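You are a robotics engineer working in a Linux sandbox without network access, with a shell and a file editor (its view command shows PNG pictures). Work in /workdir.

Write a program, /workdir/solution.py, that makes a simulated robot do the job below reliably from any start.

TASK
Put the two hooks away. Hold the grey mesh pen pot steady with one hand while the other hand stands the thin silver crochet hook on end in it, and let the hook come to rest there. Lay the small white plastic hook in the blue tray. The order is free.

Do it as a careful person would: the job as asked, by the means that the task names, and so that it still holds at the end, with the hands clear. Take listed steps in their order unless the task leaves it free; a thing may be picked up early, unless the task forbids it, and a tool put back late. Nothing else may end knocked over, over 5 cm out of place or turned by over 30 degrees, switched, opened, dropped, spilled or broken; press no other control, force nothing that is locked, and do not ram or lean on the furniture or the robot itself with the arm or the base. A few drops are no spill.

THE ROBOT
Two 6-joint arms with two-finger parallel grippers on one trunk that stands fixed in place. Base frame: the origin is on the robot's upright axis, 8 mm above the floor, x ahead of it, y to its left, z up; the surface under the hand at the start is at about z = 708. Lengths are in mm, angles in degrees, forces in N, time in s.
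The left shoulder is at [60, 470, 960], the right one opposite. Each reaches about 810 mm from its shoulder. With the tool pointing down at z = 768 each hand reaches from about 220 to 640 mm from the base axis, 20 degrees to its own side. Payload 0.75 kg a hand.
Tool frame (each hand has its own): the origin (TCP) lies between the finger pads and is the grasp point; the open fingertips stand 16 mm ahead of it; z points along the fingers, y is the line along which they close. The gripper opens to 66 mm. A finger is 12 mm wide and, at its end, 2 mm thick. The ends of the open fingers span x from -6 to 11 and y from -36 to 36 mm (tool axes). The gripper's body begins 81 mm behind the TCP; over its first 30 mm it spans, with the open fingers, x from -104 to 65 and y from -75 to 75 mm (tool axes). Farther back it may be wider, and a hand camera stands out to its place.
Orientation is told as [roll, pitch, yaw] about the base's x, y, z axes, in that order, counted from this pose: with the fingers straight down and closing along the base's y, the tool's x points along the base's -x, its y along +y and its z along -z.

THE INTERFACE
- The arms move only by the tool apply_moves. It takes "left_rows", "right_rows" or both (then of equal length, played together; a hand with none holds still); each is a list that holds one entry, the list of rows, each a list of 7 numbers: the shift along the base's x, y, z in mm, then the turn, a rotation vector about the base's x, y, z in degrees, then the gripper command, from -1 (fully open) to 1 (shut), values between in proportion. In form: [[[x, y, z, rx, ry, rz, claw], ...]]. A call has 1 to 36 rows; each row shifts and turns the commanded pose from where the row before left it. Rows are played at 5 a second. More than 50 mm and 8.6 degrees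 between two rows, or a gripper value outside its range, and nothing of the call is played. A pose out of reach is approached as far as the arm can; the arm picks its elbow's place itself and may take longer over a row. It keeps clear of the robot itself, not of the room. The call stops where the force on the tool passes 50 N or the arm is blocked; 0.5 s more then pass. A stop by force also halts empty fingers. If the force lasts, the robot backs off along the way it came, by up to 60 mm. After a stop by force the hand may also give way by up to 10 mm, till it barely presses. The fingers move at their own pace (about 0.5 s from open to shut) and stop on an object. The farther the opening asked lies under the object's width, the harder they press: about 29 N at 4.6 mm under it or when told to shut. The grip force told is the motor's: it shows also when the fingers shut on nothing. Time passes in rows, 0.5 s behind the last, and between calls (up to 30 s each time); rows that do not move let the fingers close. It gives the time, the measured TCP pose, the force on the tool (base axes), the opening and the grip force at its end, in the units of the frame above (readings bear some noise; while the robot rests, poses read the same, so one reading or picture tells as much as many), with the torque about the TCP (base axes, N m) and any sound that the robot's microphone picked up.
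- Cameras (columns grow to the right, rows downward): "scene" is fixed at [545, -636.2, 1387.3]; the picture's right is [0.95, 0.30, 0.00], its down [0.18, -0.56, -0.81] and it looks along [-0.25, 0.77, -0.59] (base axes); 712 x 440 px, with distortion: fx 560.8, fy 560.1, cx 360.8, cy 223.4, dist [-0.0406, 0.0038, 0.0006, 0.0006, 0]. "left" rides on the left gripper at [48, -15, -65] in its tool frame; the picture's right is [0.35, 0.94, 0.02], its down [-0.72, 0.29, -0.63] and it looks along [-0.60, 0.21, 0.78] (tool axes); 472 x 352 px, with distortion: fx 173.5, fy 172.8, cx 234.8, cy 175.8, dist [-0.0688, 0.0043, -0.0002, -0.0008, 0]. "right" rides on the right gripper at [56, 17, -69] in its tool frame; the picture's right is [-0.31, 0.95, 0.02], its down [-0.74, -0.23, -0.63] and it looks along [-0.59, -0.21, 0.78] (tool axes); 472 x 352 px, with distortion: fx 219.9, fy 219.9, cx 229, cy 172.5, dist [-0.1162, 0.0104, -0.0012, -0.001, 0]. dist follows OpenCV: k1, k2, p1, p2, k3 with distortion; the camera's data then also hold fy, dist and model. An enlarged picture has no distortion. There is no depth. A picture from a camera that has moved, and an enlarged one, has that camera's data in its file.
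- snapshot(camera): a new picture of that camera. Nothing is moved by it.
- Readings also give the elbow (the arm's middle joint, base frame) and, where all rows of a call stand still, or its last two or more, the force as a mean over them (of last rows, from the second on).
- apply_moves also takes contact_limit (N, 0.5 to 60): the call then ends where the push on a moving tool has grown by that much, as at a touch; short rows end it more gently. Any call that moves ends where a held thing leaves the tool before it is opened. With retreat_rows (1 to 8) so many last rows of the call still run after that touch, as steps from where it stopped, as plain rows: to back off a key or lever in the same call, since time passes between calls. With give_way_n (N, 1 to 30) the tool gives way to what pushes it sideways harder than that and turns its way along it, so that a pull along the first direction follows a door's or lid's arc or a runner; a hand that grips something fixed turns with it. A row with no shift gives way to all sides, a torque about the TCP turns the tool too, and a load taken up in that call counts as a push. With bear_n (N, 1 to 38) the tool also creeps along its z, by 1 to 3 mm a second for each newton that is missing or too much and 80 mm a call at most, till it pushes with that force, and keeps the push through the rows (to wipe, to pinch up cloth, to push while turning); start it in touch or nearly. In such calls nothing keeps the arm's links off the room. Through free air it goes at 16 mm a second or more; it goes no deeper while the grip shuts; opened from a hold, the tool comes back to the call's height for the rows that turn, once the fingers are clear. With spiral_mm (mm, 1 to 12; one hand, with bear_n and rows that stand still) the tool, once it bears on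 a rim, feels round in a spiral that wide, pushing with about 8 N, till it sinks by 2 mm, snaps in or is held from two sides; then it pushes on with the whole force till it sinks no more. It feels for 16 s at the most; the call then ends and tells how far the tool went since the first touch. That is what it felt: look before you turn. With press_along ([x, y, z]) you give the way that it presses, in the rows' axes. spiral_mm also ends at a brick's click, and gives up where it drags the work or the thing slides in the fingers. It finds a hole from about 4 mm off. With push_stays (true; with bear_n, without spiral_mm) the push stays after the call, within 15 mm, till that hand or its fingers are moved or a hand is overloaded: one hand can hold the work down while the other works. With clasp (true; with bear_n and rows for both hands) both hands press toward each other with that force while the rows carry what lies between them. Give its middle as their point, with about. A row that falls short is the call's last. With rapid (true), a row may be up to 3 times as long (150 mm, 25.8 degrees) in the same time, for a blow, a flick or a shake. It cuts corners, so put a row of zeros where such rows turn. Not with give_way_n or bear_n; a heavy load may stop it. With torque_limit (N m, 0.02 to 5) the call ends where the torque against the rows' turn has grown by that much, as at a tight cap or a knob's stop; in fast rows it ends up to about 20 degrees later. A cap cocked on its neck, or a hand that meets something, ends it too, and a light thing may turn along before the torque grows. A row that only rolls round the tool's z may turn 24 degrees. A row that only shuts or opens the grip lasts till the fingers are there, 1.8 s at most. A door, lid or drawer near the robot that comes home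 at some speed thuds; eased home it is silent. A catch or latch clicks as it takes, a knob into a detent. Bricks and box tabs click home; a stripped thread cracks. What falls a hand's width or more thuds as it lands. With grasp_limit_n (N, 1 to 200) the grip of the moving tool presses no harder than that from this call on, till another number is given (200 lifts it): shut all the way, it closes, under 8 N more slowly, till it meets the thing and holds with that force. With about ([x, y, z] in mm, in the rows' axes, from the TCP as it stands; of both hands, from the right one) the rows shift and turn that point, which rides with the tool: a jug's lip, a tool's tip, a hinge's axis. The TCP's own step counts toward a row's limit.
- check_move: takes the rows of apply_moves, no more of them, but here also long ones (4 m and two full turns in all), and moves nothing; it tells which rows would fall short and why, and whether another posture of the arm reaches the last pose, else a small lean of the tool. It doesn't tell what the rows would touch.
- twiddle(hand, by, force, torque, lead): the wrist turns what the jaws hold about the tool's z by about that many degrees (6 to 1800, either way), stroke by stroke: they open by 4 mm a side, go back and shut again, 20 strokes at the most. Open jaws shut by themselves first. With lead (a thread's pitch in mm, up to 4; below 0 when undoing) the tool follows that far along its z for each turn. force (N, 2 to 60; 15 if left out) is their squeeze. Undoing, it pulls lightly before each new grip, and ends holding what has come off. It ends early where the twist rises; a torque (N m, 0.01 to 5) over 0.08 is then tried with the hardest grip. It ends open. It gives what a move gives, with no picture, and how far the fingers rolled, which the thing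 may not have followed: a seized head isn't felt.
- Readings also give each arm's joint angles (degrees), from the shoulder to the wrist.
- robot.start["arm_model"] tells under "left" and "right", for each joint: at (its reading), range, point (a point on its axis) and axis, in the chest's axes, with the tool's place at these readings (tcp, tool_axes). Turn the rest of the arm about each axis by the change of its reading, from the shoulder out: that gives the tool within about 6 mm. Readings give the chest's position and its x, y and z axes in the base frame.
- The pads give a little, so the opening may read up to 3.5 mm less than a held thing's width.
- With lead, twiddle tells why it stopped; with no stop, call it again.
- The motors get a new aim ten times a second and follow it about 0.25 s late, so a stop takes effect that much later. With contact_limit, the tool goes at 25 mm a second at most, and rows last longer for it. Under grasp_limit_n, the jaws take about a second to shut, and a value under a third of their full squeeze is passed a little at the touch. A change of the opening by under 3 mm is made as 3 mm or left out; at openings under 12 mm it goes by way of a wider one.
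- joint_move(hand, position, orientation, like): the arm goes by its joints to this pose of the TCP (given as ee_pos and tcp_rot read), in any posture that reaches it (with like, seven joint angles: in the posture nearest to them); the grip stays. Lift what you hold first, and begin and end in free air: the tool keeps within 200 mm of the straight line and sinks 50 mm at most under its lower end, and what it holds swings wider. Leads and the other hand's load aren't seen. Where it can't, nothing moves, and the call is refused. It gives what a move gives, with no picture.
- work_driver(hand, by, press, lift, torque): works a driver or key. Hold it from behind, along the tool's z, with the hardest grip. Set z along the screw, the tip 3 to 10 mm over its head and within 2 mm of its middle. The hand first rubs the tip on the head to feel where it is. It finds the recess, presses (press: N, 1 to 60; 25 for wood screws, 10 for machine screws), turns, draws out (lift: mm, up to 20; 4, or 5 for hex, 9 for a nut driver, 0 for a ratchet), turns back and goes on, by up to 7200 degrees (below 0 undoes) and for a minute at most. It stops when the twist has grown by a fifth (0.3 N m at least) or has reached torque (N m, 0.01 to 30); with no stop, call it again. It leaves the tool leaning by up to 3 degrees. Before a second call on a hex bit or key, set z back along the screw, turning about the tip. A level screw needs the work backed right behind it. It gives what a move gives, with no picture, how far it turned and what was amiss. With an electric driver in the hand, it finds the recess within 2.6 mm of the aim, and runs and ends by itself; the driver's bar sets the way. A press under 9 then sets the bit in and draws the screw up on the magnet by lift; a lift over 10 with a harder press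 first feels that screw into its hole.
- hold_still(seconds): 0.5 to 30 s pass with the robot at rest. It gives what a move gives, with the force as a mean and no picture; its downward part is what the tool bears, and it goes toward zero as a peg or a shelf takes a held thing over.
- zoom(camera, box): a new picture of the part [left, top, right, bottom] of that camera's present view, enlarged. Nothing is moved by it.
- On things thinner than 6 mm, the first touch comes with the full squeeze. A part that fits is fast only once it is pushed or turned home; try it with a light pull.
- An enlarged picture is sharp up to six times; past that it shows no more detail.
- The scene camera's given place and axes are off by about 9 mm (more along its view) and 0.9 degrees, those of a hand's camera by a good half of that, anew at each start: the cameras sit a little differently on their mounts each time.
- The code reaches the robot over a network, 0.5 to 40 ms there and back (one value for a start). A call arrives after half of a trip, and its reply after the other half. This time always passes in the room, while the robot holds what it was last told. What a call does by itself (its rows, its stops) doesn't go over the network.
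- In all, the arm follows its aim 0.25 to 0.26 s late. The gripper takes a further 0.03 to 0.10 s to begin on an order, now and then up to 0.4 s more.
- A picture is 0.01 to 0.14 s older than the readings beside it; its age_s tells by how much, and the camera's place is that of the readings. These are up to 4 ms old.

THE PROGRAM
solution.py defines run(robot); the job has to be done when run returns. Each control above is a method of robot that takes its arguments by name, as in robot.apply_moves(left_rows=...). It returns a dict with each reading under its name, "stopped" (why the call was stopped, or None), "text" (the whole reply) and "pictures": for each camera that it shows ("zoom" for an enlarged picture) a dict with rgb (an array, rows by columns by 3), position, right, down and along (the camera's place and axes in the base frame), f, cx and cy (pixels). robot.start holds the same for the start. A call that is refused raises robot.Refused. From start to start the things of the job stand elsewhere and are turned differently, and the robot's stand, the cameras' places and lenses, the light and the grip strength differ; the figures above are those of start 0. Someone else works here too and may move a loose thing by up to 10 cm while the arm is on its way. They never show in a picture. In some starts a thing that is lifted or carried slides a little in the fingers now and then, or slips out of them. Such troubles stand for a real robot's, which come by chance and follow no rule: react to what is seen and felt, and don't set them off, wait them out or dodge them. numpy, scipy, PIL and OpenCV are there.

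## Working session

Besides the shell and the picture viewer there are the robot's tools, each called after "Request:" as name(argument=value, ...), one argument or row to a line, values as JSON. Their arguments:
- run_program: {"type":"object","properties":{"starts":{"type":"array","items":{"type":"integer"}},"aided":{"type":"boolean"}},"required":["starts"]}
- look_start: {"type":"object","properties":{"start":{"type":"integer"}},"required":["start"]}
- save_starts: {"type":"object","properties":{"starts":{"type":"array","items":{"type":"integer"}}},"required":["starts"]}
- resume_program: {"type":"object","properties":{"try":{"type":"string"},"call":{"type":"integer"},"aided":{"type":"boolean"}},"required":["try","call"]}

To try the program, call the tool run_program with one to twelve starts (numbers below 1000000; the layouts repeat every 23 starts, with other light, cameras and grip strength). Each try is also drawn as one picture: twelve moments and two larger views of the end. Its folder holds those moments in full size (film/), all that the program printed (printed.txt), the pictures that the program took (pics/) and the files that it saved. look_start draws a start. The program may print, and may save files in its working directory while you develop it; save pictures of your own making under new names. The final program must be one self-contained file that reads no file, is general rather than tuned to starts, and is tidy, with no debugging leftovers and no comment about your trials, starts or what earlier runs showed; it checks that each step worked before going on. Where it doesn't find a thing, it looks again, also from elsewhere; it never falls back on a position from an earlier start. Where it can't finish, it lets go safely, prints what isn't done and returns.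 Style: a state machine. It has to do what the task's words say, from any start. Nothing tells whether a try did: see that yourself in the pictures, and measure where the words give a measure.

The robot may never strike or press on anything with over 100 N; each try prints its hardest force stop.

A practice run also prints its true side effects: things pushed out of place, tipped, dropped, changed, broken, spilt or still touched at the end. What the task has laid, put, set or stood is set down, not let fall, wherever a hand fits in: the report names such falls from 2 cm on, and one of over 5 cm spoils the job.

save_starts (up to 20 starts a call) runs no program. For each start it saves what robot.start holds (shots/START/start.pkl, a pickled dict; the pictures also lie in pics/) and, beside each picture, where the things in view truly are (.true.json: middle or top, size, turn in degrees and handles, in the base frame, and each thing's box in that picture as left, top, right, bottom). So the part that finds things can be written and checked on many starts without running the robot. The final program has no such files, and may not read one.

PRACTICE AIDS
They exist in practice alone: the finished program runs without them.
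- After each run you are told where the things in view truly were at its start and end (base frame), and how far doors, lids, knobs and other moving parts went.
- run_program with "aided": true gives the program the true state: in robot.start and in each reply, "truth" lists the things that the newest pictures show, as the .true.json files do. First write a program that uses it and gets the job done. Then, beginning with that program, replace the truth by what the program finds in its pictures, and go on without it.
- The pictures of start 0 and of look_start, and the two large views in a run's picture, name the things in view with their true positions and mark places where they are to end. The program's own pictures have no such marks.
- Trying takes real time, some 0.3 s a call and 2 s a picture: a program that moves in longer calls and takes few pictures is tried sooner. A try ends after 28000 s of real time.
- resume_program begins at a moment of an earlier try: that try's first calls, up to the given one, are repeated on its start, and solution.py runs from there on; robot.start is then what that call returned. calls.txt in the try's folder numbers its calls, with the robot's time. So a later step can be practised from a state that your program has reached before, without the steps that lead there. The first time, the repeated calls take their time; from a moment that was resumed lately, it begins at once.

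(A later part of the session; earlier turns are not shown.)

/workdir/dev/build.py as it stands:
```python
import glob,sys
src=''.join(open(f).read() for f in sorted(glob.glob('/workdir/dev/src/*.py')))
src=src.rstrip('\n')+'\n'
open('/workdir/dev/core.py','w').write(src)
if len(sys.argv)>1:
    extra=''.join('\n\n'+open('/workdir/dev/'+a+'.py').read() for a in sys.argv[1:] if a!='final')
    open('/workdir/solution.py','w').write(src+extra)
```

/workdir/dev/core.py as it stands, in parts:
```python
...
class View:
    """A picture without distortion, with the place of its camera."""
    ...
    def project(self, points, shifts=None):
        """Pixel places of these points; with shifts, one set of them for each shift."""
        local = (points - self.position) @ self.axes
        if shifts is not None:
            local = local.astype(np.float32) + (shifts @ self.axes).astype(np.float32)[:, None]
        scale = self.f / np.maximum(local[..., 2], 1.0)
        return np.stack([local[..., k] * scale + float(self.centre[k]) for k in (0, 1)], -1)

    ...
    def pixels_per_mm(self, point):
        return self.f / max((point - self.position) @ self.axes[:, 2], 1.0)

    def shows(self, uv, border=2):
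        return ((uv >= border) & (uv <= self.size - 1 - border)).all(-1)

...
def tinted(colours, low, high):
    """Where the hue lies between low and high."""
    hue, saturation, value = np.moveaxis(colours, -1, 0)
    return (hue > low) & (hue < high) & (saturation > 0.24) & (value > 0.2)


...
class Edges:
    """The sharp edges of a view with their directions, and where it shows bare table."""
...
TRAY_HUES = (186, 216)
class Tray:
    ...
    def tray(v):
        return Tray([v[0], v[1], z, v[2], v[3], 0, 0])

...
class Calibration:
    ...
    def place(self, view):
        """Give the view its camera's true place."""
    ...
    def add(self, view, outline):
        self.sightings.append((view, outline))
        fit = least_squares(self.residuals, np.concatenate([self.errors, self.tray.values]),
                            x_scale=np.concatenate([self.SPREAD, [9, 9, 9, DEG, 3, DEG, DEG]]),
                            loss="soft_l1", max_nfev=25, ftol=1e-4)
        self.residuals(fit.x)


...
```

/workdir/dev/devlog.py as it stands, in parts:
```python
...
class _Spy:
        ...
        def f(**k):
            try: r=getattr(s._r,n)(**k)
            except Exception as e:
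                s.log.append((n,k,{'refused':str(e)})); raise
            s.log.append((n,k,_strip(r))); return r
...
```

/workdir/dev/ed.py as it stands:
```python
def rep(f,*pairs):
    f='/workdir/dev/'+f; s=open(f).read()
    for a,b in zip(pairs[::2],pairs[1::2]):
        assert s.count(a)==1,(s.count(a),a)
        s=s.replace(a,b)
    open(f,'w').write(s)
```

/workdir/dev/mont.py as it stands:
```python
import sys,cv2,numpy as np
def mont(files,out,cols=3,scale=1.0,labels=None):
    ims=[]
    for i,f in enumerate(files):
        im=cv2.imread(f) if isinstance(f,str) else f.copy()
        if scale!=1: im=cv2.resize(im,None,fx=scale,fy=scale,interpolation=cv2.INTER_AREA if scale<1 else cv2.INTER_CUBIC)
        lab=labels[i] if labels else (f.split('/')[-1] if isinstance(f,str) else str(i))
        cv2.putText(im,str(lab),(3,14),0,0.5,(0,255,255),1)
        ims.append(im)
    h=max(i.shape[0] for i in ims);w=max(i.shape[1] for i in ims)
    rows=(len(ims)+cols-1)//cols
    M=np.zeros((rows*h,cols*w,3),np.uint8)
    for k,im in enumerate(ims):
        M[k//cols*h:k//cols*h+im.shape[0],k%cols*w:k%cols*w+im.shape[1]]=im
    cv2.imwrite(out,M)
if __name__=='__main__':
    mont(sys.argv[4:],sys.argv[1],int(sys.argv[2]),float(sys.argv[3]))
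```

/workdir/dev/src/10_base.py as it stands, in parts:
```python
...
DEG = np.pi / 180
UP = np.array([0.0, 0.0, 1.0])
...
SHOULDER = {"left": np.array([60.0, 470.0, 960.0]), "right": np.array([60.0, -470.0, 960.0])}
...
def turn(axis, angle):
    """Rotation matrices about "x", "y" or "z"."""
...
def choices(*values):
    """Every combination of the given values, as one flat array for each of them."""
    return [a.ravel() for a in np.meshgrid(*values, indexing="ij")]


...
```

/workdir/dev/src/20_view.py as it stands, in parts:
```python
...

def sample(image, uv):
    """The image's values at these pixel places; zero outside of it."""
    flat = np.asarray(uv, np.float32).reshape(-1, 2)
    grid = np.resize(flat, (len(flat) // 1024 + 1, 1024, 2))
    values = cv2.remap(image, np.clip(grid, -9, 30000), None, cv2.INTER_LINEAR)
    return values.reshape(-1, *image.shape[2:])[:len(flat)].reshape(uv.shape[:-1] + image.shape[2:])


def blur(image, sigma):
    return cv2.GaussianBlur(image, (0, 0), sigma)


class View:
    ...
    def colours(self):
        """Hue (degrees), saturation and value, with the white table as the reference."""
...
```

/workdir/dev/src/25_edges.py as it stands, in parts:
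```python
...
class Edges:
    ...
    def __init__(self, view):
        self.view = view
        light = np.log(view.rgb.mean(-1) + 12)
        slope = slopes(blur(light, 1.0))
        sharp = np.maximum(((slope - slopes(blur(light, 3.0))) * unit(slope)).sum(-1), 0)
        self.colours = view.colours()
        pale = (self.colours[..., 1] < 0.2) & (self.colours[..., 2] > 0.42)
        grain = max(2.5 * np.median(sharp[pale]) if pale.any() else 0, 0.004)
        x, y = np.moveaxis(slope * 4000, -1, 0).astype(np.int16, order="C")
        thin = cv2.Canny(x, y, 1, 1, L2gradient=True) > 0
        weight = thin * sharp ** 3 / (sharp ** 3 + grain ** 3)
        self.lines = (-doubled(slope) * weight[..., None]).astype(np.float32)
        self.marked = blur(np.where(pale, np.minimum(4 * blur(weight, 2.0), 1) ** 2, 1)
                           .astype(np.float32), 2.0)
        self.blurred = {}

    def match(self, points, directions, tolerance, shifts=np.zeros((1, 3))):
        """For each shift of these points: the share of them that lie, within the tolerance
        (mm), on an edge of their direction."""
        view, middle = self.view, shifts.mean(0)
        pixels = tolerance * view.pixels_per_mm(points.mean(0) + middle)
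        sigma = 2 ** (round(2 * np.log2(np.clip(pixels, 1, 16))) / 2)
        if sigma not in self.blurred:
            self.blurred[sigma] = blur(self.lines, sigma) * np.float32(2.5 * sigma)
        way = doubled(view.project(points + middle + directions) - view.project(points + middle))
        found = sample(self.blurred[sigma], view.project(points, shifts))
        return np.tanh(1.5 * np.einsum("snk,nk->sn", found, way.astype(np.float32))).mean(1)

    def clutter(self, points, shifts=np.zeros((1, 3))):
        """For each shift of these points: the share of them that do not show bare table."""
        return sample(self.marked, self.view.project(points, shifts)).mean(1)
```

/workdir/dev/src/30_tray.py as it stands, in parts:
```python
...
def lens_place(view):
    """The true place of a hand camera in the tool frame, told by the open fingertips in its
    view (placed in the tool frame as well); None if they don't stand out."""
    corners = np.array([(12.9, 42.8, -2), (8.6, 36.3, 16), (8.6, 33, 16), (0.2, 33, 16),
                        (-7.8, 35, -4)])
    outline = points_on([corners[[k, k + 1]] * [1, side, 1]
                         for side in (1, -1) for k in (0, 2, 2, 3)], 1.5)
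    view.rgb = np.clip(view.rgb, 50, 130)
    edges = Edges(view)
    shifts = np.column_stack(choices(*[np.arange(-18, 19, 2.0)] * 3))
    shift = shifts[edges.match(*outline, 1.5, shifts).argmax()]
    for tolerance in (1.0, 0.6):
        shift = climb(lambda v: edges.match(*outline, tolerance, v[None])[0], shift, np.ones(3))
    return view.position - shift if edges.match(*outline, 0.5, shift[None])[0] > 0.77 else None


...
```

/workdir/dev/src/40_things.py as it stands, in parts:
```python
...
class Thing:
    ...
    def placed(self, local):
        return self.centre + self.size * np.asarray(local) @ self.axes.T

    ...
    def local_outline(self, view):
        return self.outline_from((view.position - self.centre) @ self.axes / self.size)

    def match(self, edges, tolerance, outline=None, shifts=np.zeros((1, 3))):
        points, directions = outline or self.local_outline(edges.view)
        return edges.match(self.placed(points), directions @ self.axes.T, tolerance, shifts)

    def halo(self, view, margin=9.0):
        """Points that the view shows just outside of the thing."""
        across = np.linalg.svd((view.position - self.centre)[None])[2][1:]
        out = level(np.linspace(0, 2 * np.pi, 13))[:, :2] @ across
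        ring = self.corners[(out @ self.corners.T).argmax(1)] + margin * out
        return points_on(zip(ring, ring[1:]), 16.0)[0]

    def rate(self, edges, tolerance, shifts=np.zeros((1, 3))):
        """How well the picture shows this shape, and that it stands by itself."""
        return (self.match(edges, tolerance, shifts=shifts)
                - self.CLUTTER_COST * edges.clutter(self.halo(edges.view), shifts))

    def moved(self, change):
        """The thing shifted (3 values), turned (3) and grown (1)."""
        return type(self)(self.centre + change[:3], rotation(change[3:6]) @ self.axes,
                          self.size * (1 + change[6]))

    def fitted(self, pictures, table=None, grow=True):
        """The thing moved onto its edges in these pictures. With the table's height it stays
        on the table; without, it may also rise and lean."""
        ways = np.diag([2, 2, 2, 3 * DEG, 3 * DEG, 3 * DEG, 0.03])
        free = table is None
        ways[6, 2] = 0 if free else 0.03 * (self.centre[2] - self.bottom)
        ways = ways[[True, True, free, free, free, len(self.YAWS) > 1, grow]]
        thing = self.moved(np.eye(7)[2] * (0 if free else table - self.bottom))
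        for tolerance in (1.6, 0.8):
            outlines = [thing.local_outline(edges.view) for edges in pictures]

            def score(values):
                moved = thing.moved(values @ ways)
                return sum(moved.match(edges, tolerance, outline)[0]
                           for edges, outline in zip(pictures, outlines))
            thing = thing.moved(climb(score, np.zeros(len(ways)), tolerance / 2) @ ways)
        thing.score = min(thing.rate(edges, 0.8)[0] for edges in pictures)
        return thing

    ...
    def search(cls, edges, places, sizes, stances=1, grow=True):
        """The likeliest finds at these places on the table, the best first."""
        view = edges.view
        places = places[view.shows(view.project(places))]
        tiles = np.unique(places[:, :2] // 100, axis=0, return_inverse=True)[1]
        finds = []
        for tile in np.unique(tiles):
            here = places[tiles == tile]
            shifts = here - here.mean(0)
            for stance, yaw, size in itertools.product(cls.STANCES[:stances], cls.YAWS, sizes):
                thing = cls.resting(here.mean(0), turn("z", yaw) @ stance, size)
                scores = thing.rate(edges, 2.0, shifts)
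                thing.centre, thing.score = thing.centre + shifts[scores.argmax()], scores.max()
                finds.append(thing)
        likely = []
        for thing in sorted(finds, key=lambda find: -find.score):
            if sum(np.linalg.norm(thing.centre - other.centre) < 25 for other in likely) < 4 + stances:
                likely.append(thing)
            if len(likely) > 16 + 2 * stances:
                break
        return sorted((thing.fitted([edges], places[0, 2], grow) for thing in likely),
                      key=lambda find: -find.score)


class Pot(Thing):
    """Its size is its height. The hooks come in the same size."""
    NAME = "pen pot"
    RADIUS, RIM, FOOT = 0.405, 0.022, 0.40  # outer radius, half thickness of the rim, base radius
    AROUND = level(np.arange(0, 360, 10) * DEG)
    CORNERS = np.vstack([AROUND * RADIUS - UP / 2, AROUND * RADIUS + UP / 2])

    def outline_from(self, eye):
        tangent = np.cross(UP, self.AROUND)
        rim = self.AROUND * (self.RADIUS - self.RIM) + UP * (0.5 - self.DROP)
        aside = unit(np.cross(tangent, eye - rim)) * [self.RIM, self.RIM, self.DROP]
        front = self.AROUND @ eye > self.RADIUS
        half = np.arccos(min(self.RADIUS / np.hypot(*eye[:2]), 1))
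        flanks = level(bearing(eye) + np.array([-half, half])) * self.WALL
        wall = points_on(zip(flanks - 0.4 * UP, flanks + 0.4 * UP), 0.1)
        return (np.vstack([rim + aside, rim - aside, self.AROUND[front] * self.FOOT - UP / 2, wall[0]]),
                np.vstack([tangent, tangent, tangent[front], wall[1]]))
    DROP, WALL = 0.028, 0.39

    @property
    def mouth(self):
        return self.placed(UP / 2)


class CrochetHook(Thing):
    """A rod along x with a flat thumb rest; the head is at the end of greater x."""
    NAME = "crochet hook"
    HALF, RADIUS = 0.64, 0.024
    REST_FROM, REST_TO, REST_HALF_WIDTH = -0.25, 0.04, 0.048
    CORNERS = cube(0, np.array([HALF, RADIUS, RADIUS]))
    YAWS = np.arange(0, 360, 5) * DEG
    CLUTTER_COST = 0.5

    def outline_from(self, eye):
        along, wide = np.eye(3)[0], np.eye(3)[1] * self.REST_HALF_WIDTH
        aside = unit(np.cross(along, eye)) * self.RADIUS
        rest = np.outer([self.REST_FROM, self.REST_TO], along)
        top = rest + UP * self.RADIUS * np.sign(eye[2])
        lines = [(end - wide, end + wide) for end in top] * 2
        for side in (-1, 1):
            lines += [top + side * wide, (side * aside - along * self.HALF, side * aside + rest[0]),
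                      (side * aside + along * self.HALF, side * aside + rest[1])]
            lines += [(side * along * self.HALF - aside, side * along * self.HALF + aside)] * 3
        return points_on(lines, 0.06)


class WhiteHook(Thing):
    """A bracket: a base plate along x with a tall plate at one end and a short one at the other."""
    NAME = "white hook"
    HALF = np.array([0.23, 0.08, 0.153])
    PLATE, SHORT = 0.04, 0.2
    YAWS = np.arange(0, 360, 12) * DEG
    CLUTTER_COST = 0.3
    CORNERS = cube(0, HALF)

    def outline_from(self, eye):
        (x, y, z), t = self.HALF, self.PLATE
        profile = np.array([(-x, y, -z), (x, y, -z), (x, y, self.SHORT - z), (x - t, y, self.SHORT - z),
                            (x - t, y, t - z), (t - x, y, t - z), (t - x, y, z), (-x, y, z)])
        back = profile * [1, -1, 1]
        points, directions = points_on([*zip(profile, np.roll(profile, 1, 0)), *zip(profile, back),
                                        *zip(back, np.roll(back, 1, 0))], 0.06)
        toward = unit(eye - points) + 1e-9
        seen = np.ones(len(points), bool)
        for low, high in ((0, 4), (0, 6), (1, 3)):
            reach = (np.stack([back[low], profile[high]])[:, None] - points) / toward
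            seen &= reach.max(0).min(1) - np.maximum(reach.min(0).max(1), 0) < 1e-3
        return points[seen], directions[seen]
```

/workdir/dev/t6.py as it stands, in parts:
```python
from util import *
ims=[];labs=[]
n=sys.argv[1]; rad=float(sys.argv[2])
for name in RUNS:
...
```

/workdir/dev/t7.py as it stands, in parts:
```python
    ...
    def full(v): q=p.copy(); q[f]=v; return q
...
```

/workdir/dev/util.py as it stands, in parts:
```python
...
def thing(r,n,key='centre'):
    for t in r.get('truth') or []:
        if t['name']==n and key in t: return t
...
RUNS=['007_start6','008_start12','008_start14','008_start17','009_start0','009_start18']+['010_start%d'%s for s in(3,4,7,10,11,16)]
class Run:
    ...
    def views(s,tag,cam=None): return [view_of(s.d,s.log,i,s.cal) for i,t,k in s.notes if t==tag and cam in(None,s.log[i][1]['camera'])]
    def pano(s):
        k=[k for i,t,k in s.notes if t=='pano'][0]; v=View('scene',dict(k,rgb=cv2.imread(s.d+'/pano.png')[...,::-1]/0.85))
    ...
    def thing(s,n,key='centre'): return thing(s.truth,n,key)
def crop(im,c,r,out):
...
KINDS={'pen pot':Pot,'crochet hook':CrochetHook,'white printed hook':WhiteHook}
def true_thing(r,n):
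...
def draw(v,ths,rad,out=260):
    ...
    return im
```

View /workdir/tmp/a.png

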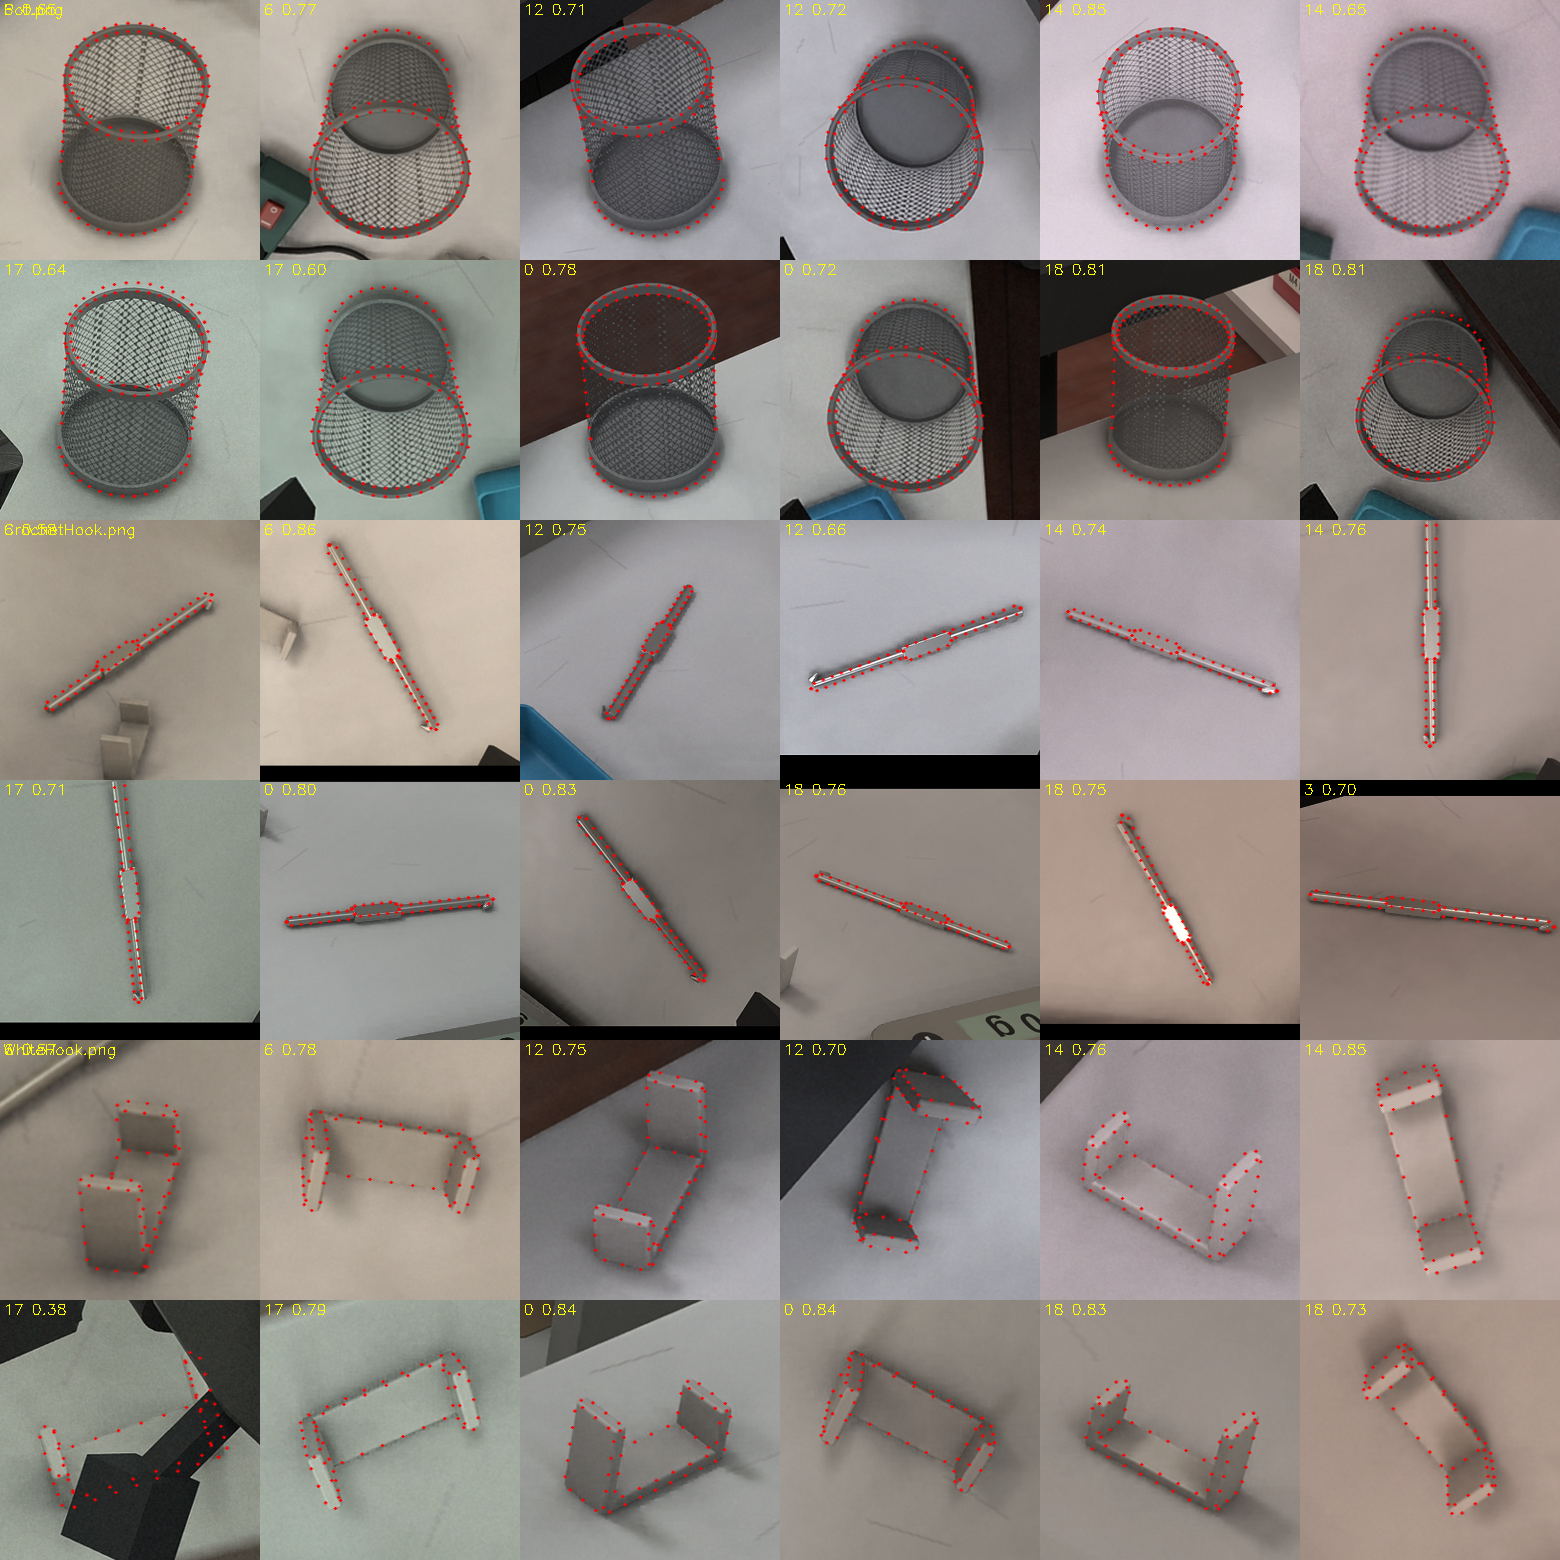

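```bash
cd /workdir/dev && python3 - <<'E'
from ed import rep
rep('src/40_things.py',"""    RADIUS, RIM, FOOT = 0.405, 0.022, 0.40  # outer radius, half thickness of the rim, base radius
""","""    RADIUS, WALL, BASE = 0.41, 0.393, 0.405  # outer radii of rim, mesh and base
    RIM = np.array([0.017, 0.017, 0.034])  # half the width and height of the rim's ring
    FLOOR = 0.04
""","""(self.RADIUS - self.RIM) + UP * (0.5 - self.DROP)""","""(self.RADIUS - self.RIM[0]) + UP * 0.48""",
"[self.RIM, self.RIM, self.DROP]","self.RIM","self.FOOT","self.BASE","    DROP, WALL = 0.028, 0.39\n","",
"HALF, RADIUS = 0.64, 0.024","HALF, RADIUS = 0.635, 0.024","-0.25, 0.04, 0.048","-0.228, 0.04, 0.044",
"[0.23, 0.08, 0.153]","[0.228, 0.079, 0.15]","0.04, 0.2\n","0.038, 0.18\n",
"""        for tolerance in (1.6, 0.8):
""","""        near = np.column_stack(choices(np.arange(-6.0, 7), np.arange(-6.0, 7), [0.0]))
        thing.centre += near[sum(thing.match(edges, 1.0, shifts=near) for edges in pictures).argmax()]
        for tolerance in (1.4, 0.8):
""")
E
python3 build.py; cat > t13.py <<'E'
from util import *
def area(tray,step):
    x,y=choices(np.arange(190,720,step),tray.place[1]+np.arange(-480,481,step))
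    P=np.column_stack([x,y,x*0+tray.place[2]]); return P[(np.linalg.norm(P-tray.place,axis=1)<490)&((np.linalg.norm((P-SHOULDER['left'])[:,:2],axis=1)<800))]
for name in RUNS[int(sys.argv[1])::2]:
    r=Run(name); t0=time.time(); e=Edges(r.pano()); P=area(r.cal.tray,3.); s=f'{r.n} {e.view.size} {time.time()-t0:.0f}s'
    for n,K in KINDS.items():
        t0=time.time(); t=true_thing(r,n)
        F=K.search(e,P,np.arange(82,118,4)) if K is Pot else K.search(e,P,[H],grow=False)
        if K is Pot: H=F[0].size; s+=f' H{H/t.size:.3f}'
        good=[f for f in F if np.linalg.norm(f.centre-t.centre)<20]; bad=[f for f in F if np.linalg.norm(f.centre-t.centre)>60]
        s+=f' | {(good[0].centre-t.centre)[:2] if good else None} {good[0].score if good else 0:.2f} vs {bad[0].score if bad else 0:.2f} {time.time()-t0:.0f}s'
    print(s,flush=True)
E
export OMP_NUM_THREADS=1; python3 t13.py 0 & python3 t13.py 1; wait
```

```text
12 [2447 1512] 1s H1.003 | [ 5.5 -2.3] 0.71 vs 0.53 2s | [ 2. -2.] 0.75 vs 0.55 10s | [ 3.4 -2.4] 0.64 vs 0.41 5s
6 [3560 2200] 1s H1.010 | [-2.  -4.2] 0.70 vs 0.47 2s | [-5.1 -1.4] 0.63 vs 0.49 10s | [-2.9 -3.2] 0.52 vs 0.40 5s
14 [1869 1155] 0s H1.018 | [ 4.  -5.6] 0.77 vs 0.39 2s | [ 0.8 -3.6] 0.62 vs 0.55 9s | [ 1.1 -6.9] 0.50 vs 0.49 4s
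17 [2054 1269] 1s H1.019 | [0.7 1.2] 0.69 vs 0.52 2s | None 0.00 vs 0.44 10s | None 0.00 vs 0.37 5s
0 [2107 1302] 0s H1.007 | [-0.6 -1.5] 0.79 vs 0.47 2s | [-2.2 -0.7] 0.72 vs 0.51 8s | [-2.2 -0.9] 0.60 vs 0.35 4s
18 [2006 1240] 0s H1.007 | [ 4.3 -1.9] 0.82 vs 0.47 2s | [1.  0.4] 0.66 vs 0.57 8s | [-0.8  0.7] 0.63 vs 0.44 4s
3 [1675 1035] 0s H1.021 | [ 9.2 -2.7] 0.66 vs 0.41 2s | [-1.8 -3.3] 0.57 vs 0.63 8s | [-0.2 -3.6] 0.64 vs 0.40 4s
4 [2231 1379] 1s H1.008 | [4.5 6.5] 0.68 vs 0.57 2s | [ 2.5 -0.5] 0.64 vs 0.52 9s | [3.5 0.1] 0.43 vs 0.46 4s
7 [2240 1384] 1s H1.014 | [5.7 3.6] 0.73 vs 0.44 2s | [0.7 2.4] 0.72 vs 0.52 8s | [1.6 2.5] 0.51 vs 0.41 4s
10 [3052 1886] 1s H1.007 | [3.1 7. ] 0.62 vs 0.55 2s | [4.5 3.8] 0.81 vs 0.60 9s | [2.9 3.4] 0.57 vs 0.48 4s
11 [1827 1129] 0s H1.010 | [ 5.6 -1.8] 0.76 vs 0.39 2s | [ 2.9 -2.5] 0.67 vs 0.67 9s | [ 3.9 -1.1] 0.57 vs 0.46 4s
16 [1605  992] 0s H1.016 | [4.3 1.5] 0.76 vs 0.41 1s | [ 1.5 -0.5] 0.71 vs 0.34 6s | [1.1 0.5] 0.46 vs 0.47 3s
```

```bash
cd /workdir/dev && python3 - <<'E'
from ed import rep
rep('t13.py',"""        s+=f' | {(good""","""        for f in good[:1]+bad[:1]:
            ims.append(np.vstack([draw(e.view,[f],45 if K is WhiteHook else 85,130),cv2.cvtColor(crop((e.marked*255).astype(np.uint8),e.view.project(f.centre),(45 if K is WhiteHook else 85)*e.view.pixels_per_mm(f.centre),130),8)])); labs.append(f'{r.n} {f.score:.2f}')
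        s+=f' | {(good""","for name in RUNS","ims=[];labs=[]\nfor name in RUNS","    print(s,flush=True)\n","    print(s,flush=True)\nmont(ims,f'../tmp/b{sys.argv[1]}.png',12,1,labs)\n")
E
export OMP_NUM_THREADS=1; (python3 t13.py 0 & python3 t13.py 1; wait) >/dev/null; python3 mont.py ../tmp/a.png 1 1 ../tmp/b[01].png
```

```text
(no output)
```

View /workdir/tmp/a.png

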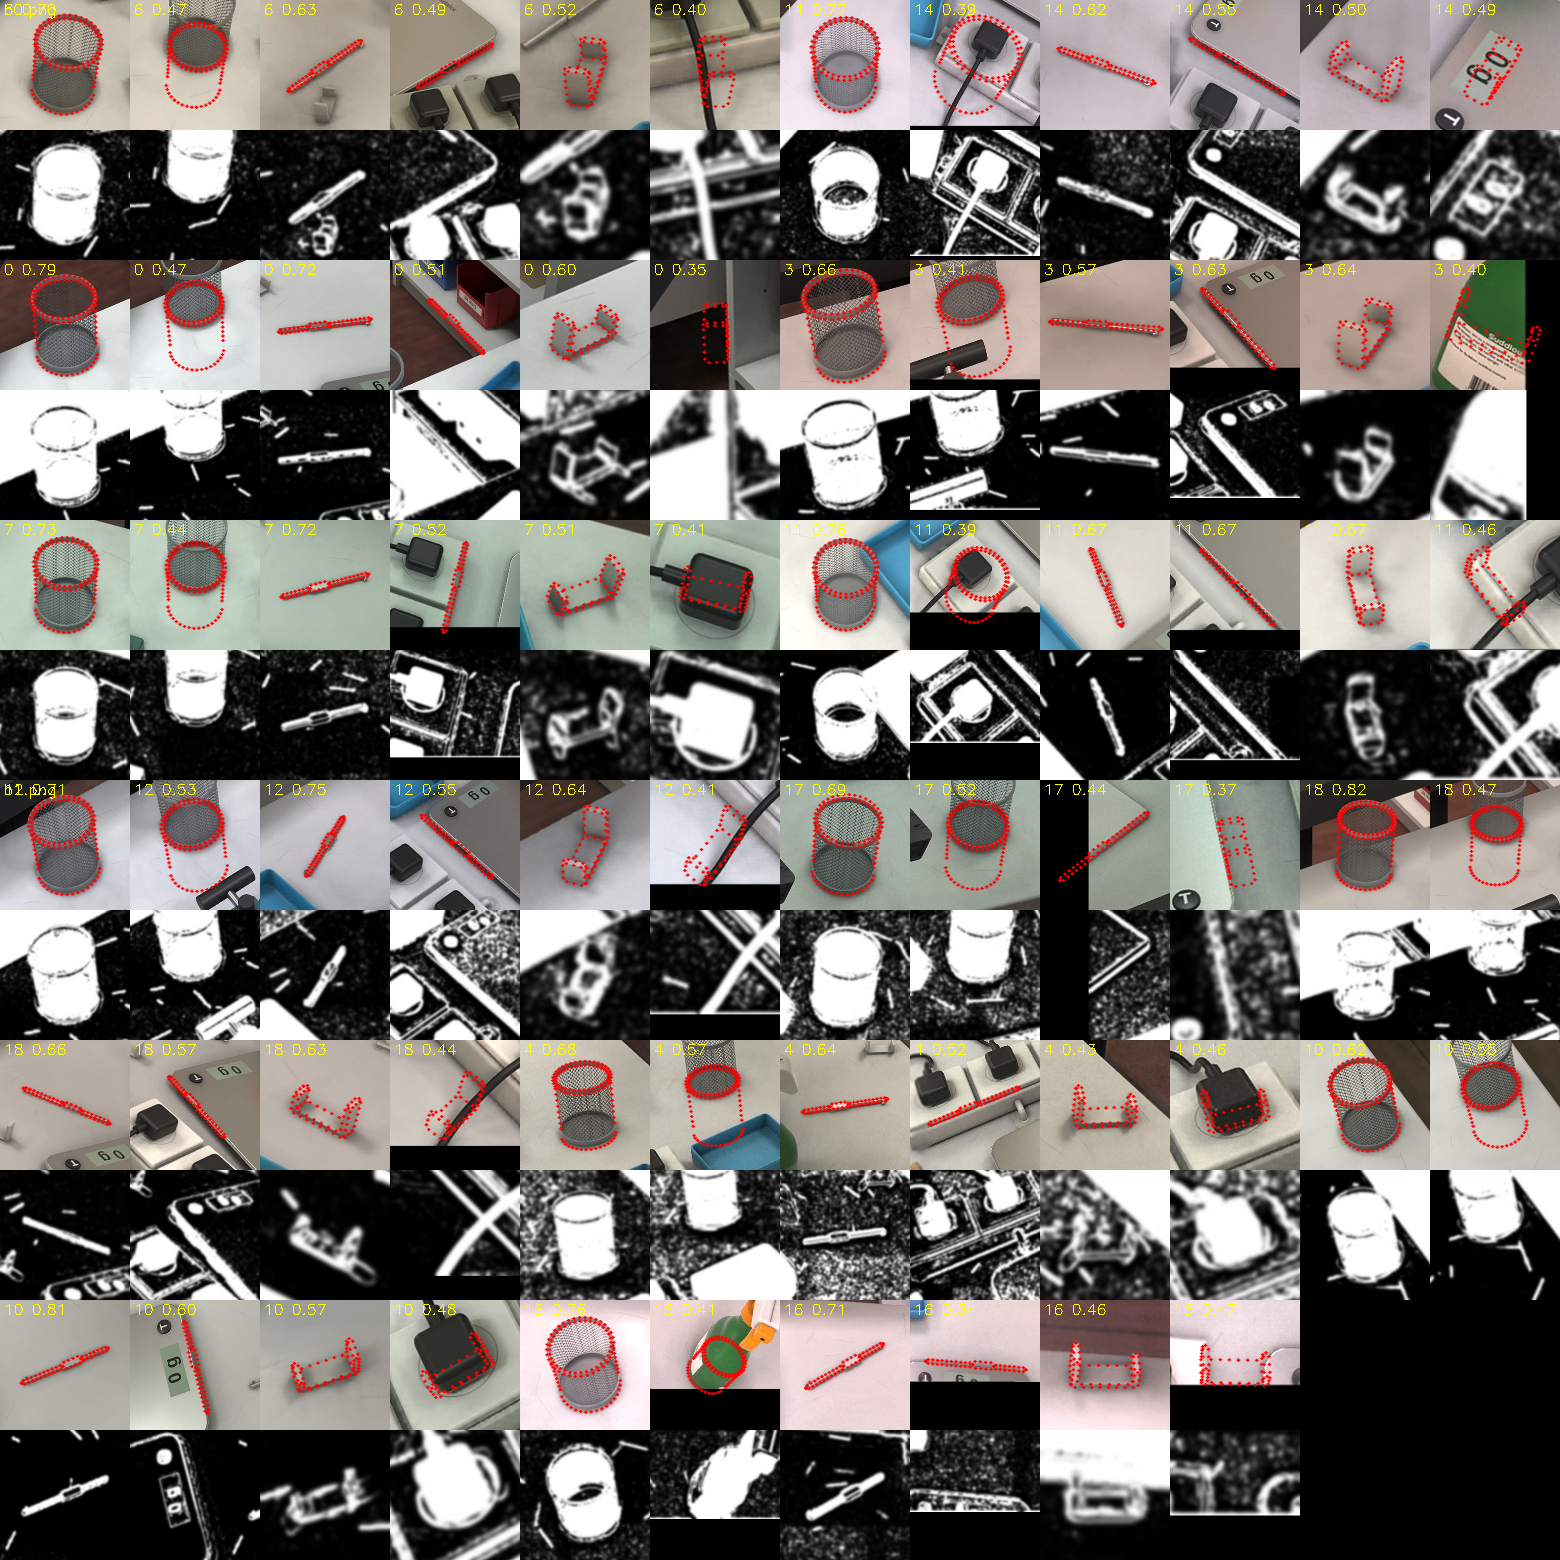

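```bash
cd /workdir/dev && python3 - <<'E'
from ed import rep
rep('src/25_edges.py',"""        pale = (self.colours[..., 1] < 0.2) & (self.colours[..., 2] > 0.42)
        grain = max(2.5 * np.median(sharp[pale]) if pale.any() else 0, 0.004)
""","""        self.pale = np.float32((self.colours[..., 1] < 0.2) & (self.colours[..., 2] > 0.4))
        usual = cv2.medianBlur(np.uint8(np.minimum(sharp * 2e4, 255)), 61) / 2e4
        grain = np.clip(2.5 * usual, 0.003, 0.011).astype(np.float32)
""","""        self.marked = blur(np.where(pale, np.minimum(4 * blur(weight, 2.0), 1) ** 2, 1)
                           .astype(np.float32), 2.0)
""","""        strong = cv2.dilate(np.float32(thin & (sharp > np.maximum(1.7 * grain, 0.011))), None)
        self.marked = blur(np.maximum(strong, 1 - self.pale), 1.5)
""",'''"""For each shift of these points: the share of them that lie, within the tolerance
        (mm), on an edge of their direction."""''','''"""For each shift of these points: how well each lies, within the tolerance (mm), on an
        edge of its direction."""''',"way.astype(np.float32))).mean(1)","way.astype(np.float32)))",
"return sample(self.marked, self.view.project(points, shifts)).mean(1)","return sample(self.marked, self.view.project(points, shifts), outside=1).mean(1)")
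rep('src/20_view.py','''def sample(image, uv):
    """The image's values at these pixel places; zero outside of it."""''','''def sample(image, uv, outside=0):
    """The image's values at these pixel places."""''',"cv2.INTER_LINEAR)","cv2.INTER_LINEAR, borderValue=outside)")
rep('src/30_tray.py',"1.5, shifts).argmax()]","1.5, shifts).mean(1).argmax()]","tolerance, v[None])[0]","tolerance, v[None]).mean()","shift[None])[0] > 0.77","shift[None]).mean() > 0.77")
rep('src/40_things.py','''        """How well the picture shows this shape, and that it stands by itself."""
        return (self.match(edges, tolerance, shifts=shifts)
                - self.CLUTTER_COST * edges.clutter(self.halo(edges.view), shifts))
''','''        """How well the picture shows this shape, with edges of all its directions, and that it
        stands by itself."""
        outline = self.local_outline(edges.view)
        matches = self.match(edges, tolerance, outline, shifts)
        kinds = np.abs(outline[1]).argmax(1)
        weakest = np.min([matches[:, kinds == k].mean(1) for k in np.unique(kinds)], 0)
        clutter = edges.clutter(self.halo(edges.view, 7 * tolerance), shifts)
        return 0.65 * matches.mean(1) + 0.35 * weakest - self.CLUTTER_COST * np.sqrt(clutter)
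''',"def halo(self, view, margin=9.0)","def halo(self, view, spacing, margin=9.0)","ring[1:]), 16.0)","ring[1:]), spacing)",
"sum(thing.match(edges, 1.0, shifts=near) for edges in pictures)","sum(thing.rate(edges, 1.0, near) for edges in pictures)",
"outline)[0]\n","outline).mean()\n")
E
python3 build.py; export OMP_NUM_THREADS=1; (python3 t13.py 0 & python3 t13.py 1; wait); python3 mont.py ../tmp/a.png 1 1 ../tmp/b[01].png
```

```text
12 [2447 1512] 1s H1.002 | [ 5.5 -2.2] 0.66 vs 0.39 2s | [ 2. -2.] 0.71 vs 0.35 10s | [ 3.4 -2.4] 0.53 vs 0.24 5s
6 [3560 2200] 2s H1.010 | [-2.  -4.1] 0.68 vs 0.40 3s | [-4.7 -2. ] 0.41 vs 0.20 10s | [-3.  -3.2] 0.40 vs 0.31 5s
14 [1869 1155] 0s H1.019 | [ 4.  -5.6] 0.75 vs 0.35 2s | None 0.00 vs 0.27 9s | [ 1.2 -6.9] 0.39 vs 0.39 5s
17 [2054 1269] 1s H1.018 | [0.6 1.2] 0.68 vs 0.40 3s | None 0.00 vs 0.20 11s | None 0.00 vs 0.20 5s
0 [2107 1302] 1s H1.007 | [-0.6 -1.6] 0.71 vs 0.35 2s | [-2.2 -0.7] 0.60 vs 0.19 8s | [-2.3 -0.9] 0.46 vs 0.25 4s
18 [2006 1240] 0s H1.007 | [ 4.3 -1.9] 0.76 vs 0.31 2s | [-13.1 -13.1] -0.00 vs 0.25 8s | [-0.8  0.6] 0.58 vs 0.31 4s
3 [1675 1035] 0s H1.022 | [ 9.2 -2.8] 0.63 vs 0.30 2s | None 0.00 vs 0.20 8s | [-0.1 -3.4] 0.60 vs 0.20 4s
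4 [2231 1379] 1s H1.008 | [4.5 6.4] 0.66 vs 0.37 2s | [ 2.8 -0. ] 0.57 vs 0.27 10s | [3.5 0.1] 0.38 vs 0.30 5s
7 [2240 1384] 1s H1.015 | [5.8 3.6] 0.70 vs 0.38 2s | [0.7 2.4] 0.60 vs 0.17 9s | [1.5 2.5] 0.45 vs 0.29 4s
10 [3052 1886] 1s H1.006 | [3.1 7. ] 0.61 vs 0.42 2s | [4.5 3.8] 0.78 vs 0.27 9s | [2.9 3.3] 0.46 vs 0.34 5s
11 [1827 1129] 0s H1.013 | [ 5.4 -1.6] 0.73 vs 0.37 2s | [ 2.8 -2.4] 0.52 vs 0.27 9s | [ 3.9 -1.1] 0.53 vs 0.41 4s
16 [1605  992] 0s H1.017 | [4.3 1.6] 0.72 vs 0.35 2s | [ 1.5 -0.5] 0.58 vs 0.24 7s | [1.1 0.5] 0.36 vs 0.27 4s
```

```bash
cd /workdir/dev && python3 - <<'E'
from ed import rep
s=open('src/40_things.py').read()
a=s.index('    def rate(');b=s.index('    def moved(')
rep('src/40_things.py',s[a:b],'''    def rate(self, edges):
        """How well the picture shows this shape: pale, with edges of all its directions, and
        standing by itself."""
        outline = self.local_outline(edges.view)
        matches = np.maximum(self.match(edges, 0.7, outline)[0], 0)
        kinds = np.abs(outline[1]).argmax(1)
        weakest = min(matches[kinds == k].mean() for k in np.unique(kinds))
        pale = sample(edges.pale, edges.view.project(self.placed(outline[0]))).mean()
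        clutter = edges.clutter(self.halo(edges.view, 3.0))[0]
        return (0.65 * matches.mean() + 0.35 * weakest
                - self.CLUTTER_COST * (np.sqrt(clutter) + 1 - pale))

''',"sum(thing.rate(edges, 1.0, near) for edges in pictures).argmax()]","sum(thing.match(edges, 1.0, shifts=near).mean(1)\n                                 for edges in pictures).argmax()]",
"thing.rate(edges, 0.8)[0]","thing.rate(edges)",
"scores = thing.rate(edges, 2.0, shifts)","""scores = (thing.match(edges, 2.0, shifts=shifts).mean(1)
                          - 2 * cls.CLUTTER_COST * edges.clutter(thing.halo(view, 12.0), shifts))""",
"CLUTTER_COST = 0.3","CLUTTER_COST = 0.25")
E
python3 build.py; export OMP_NUM_THREADS=1; (python3 t13.py 0 & python3 t13.py 1; wait) | cut -d'|' -f1,3,4; python3 mont.py ../tmp/a.png 1 1 ../tmp/b[01].png
cat > t14.py <<'E'
from util import *
for n,K in KINDS.items():
  s=n[:6]
  for name in RUNS[int(sys.argv[1])::2]:
    r=Run(name); t=true_thing(r,n); s+=f' |{r.n}:'
    for v in r.views('scene '+n)+r.views('hand '+n):
        e=Edges(v); x,y=choices(np.arange(-30,31,3.),np.arange(-30,31,3.))
        f=K.search(e,np.column_stack([x+t.centre[0],y+t.centre[1],x*0+r.cal.tray.place[2]]),[t.size],grow=False)[0]
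        s+=f' {f.score:.2f}/{np.linalg.norm((f.centre-t.centre)[:2]):.0f}'+('!' if f.axes[:,0]@t.axes[:,0]<.99 and K is not Pot else '')
  print(s)
E
python3 t14.py 0 & python3 t14.py 1; wait
```

```text
12 [2447 1512] 1s H1.002 | [ 2.  -1.9] 0.72 vs 0.38 10s | [ 3.4 -2.4] 0.50 vs 0.25 5s
6 [3560 2200] 2s H1.010 | [-4.9 -1.4] 0.48 vs 0.22 10s | [-3.  -3.3] 0.43 vs 0.27 5s
14 [1869 1155] 0s H1.019 | [ 0.8 -3.6] 0.51 vs 0.32 10s | [ 1.1 -7. ] 0.44 vs 0.38 5s
17 [2054 1269] 1s H1.018 | None 0.00 vs 0.27 11s | None 0.00 vs 0.25 5s
18 [2006 1240] 0s H1.007 | [1.1 0.5] 0.45 vs 0.32 8s | [-0.8  0.6] 0.60 vs 0.35 4s
0 [2107 1302] 1s H1.007 | [-2.1 -0.7] 0.56 vs 0.31 9s | [-2.2 -1. ] 0.45 vs 0.21 4s
3 [1675 1035] 0s H1.022 | [-1.8 -3.4] 0.42 vs 0.25 9s | [-0.2 -3.5] 0.52 vs 0.17 4s
4 [2231 1379] 1s H1.008 | [ 2.7 -0.1] 0.54 vs 0.30 10s | [3.5 0.1] 0.44 vs 0.27 5s
7 [2240 1384] 1s H1.014 | [0.8 2.4] 0.61 vs 0.27 9s | [1.7 2.5] 0.44 vs 0.27 4s
10 [3052 1886] 1s H1.007 | [4.5 3.8] 0.77 vs 0.37 9s | [2.9 3.4] 0.45 vs 0.35 5s
16 [1605  992] 0s H1.016 | [ 1.5 -0.5] 0.59 vs 0.26 7s | [1.  0.5] 0.41 vs 0.20 4s
11 [1827 1129] 0s H1.014 | [ 2.9 -2.5] 0.52 vs 0.33 9s | [ 3.9 -1. ] 0.53 vs 0.47 5s
pen po |6: 0.56/5 0.62/6 |14: 0.67/7 0.63/6 |0: 0.68/1 0.71/4 |3: 0.60/6 0.69/3 |7: 0.63/6 0.73/0 |11: 0.73/5 0.57/2
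croche |6: 0.41/5 0.64/5 |14: 0.82/6 0.74/4 |0: 0.54/2 0.65/5 |3: 0.55/5 0.74/7 |7: 0.54/3 0.63/5 |11: 0.63/4 0.64/4
white  |6: 0.48/4 0.73/6 |14: 0.65/6 0.81/4 |0: 0.77/3 0.76/3 |3: 0.89/3 0.78/2 |7: 0.62/3 0.70/5 |11: 0.89/4 0.80/2
pen po |12: 0.67/6 0.70/2 |17: 0.62/5 0.62/3 |18: 0.73/4 0.68/4 |4: 0.64/6 0.67/3 |10: 0.56/8 0.68/4 |16: 0.63/4 0.68/3
croche |12: 0.78/2 0.65/4 |17: -0.37/41! 0.60/4 |18: 0.58/0 0.61/3 |4: 0.49/5! 0.64/3 |10: 0.79/7 0.71/5 |16: 0.83/2 0.75/2
white  |12: 0.73/4 0.61/3 |17: 0.27/2 0.73/3 |18: 0.81/1 0.67/2 |4: 0.66/3 0.67/1 |10: 0.74/5 0.83/4 |16: 0.64/1 0.71/1
```

```bash
cd /workdir/dev && cat > t15.py <<'E'
from util import *
ims=[];labs=[]
for name in RUNS[4:]:
    r=Run(name); zt=r.cal.tray.place[2]; V=[r.pano()]+r.views('fingers')+[r.cal.place(View(x,r.start['pictures'][x])) for x in SHOULDER]
    X,Y=np.meshgrid(np.arange(150,900,5.),np.arange(-550,800,5.),indexing='ij')
    def at(z): return np.stack([X,Y,X*0+zt+z],-1)
    green=np.zeros(X.shape);free=green.copy();free2=green.copy();seen=green.copy()
    for v in V:
        e=Edges(v); uv=v.project(at(18)); ok=v.shows(uv)
        green+=sample(np.float32(tinted(e.colours,100,185)),uv)
        bare=cv2.erode(np.float32(e.marked<.5),None)
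        free+=sample(e.pale,uv); free2+=sample(e.pale,v.project(at(50)))+sample(np.float32(tinted(e.colours,*TRAY_HUES)),v.project(at(50)))
    im=np.full(X.shape+(3,),255,np.uint8); im[free2<.5]=150; im[(green>.9)&(green>2*free)]=(0,160,0)
    im=cv2.resize(im[::-1,::-1],None,fx=2,fy=2,interpolation=0)
    done=set()
    for t in r.truth['truth']:
        if 'centre' in t and len(t.get('size',[]))==3 and t['name'] not in done:
            done.add(t['name']); c=np.array(t['centre']); P=c+(np.array([[1,1,0],[1,-1,0],[-1,-1,0],[-1,1,0]])*t['size']/2)@turn('z',t['yaw']*DEG).T
            cv2.polylines(im,[np.int32(np.column_stack([800-P[:,1],900-P[:,0]])*.4)],True,(0,0,255) if t['foot_top_z'][1]-zt>45 else (255,120,0))
    ims.append(im); labs.append(r.n)
mont(ims,'../tmp/a.png',3,1,labs)
E
python3 t15.py
```

```text
(no output)
```

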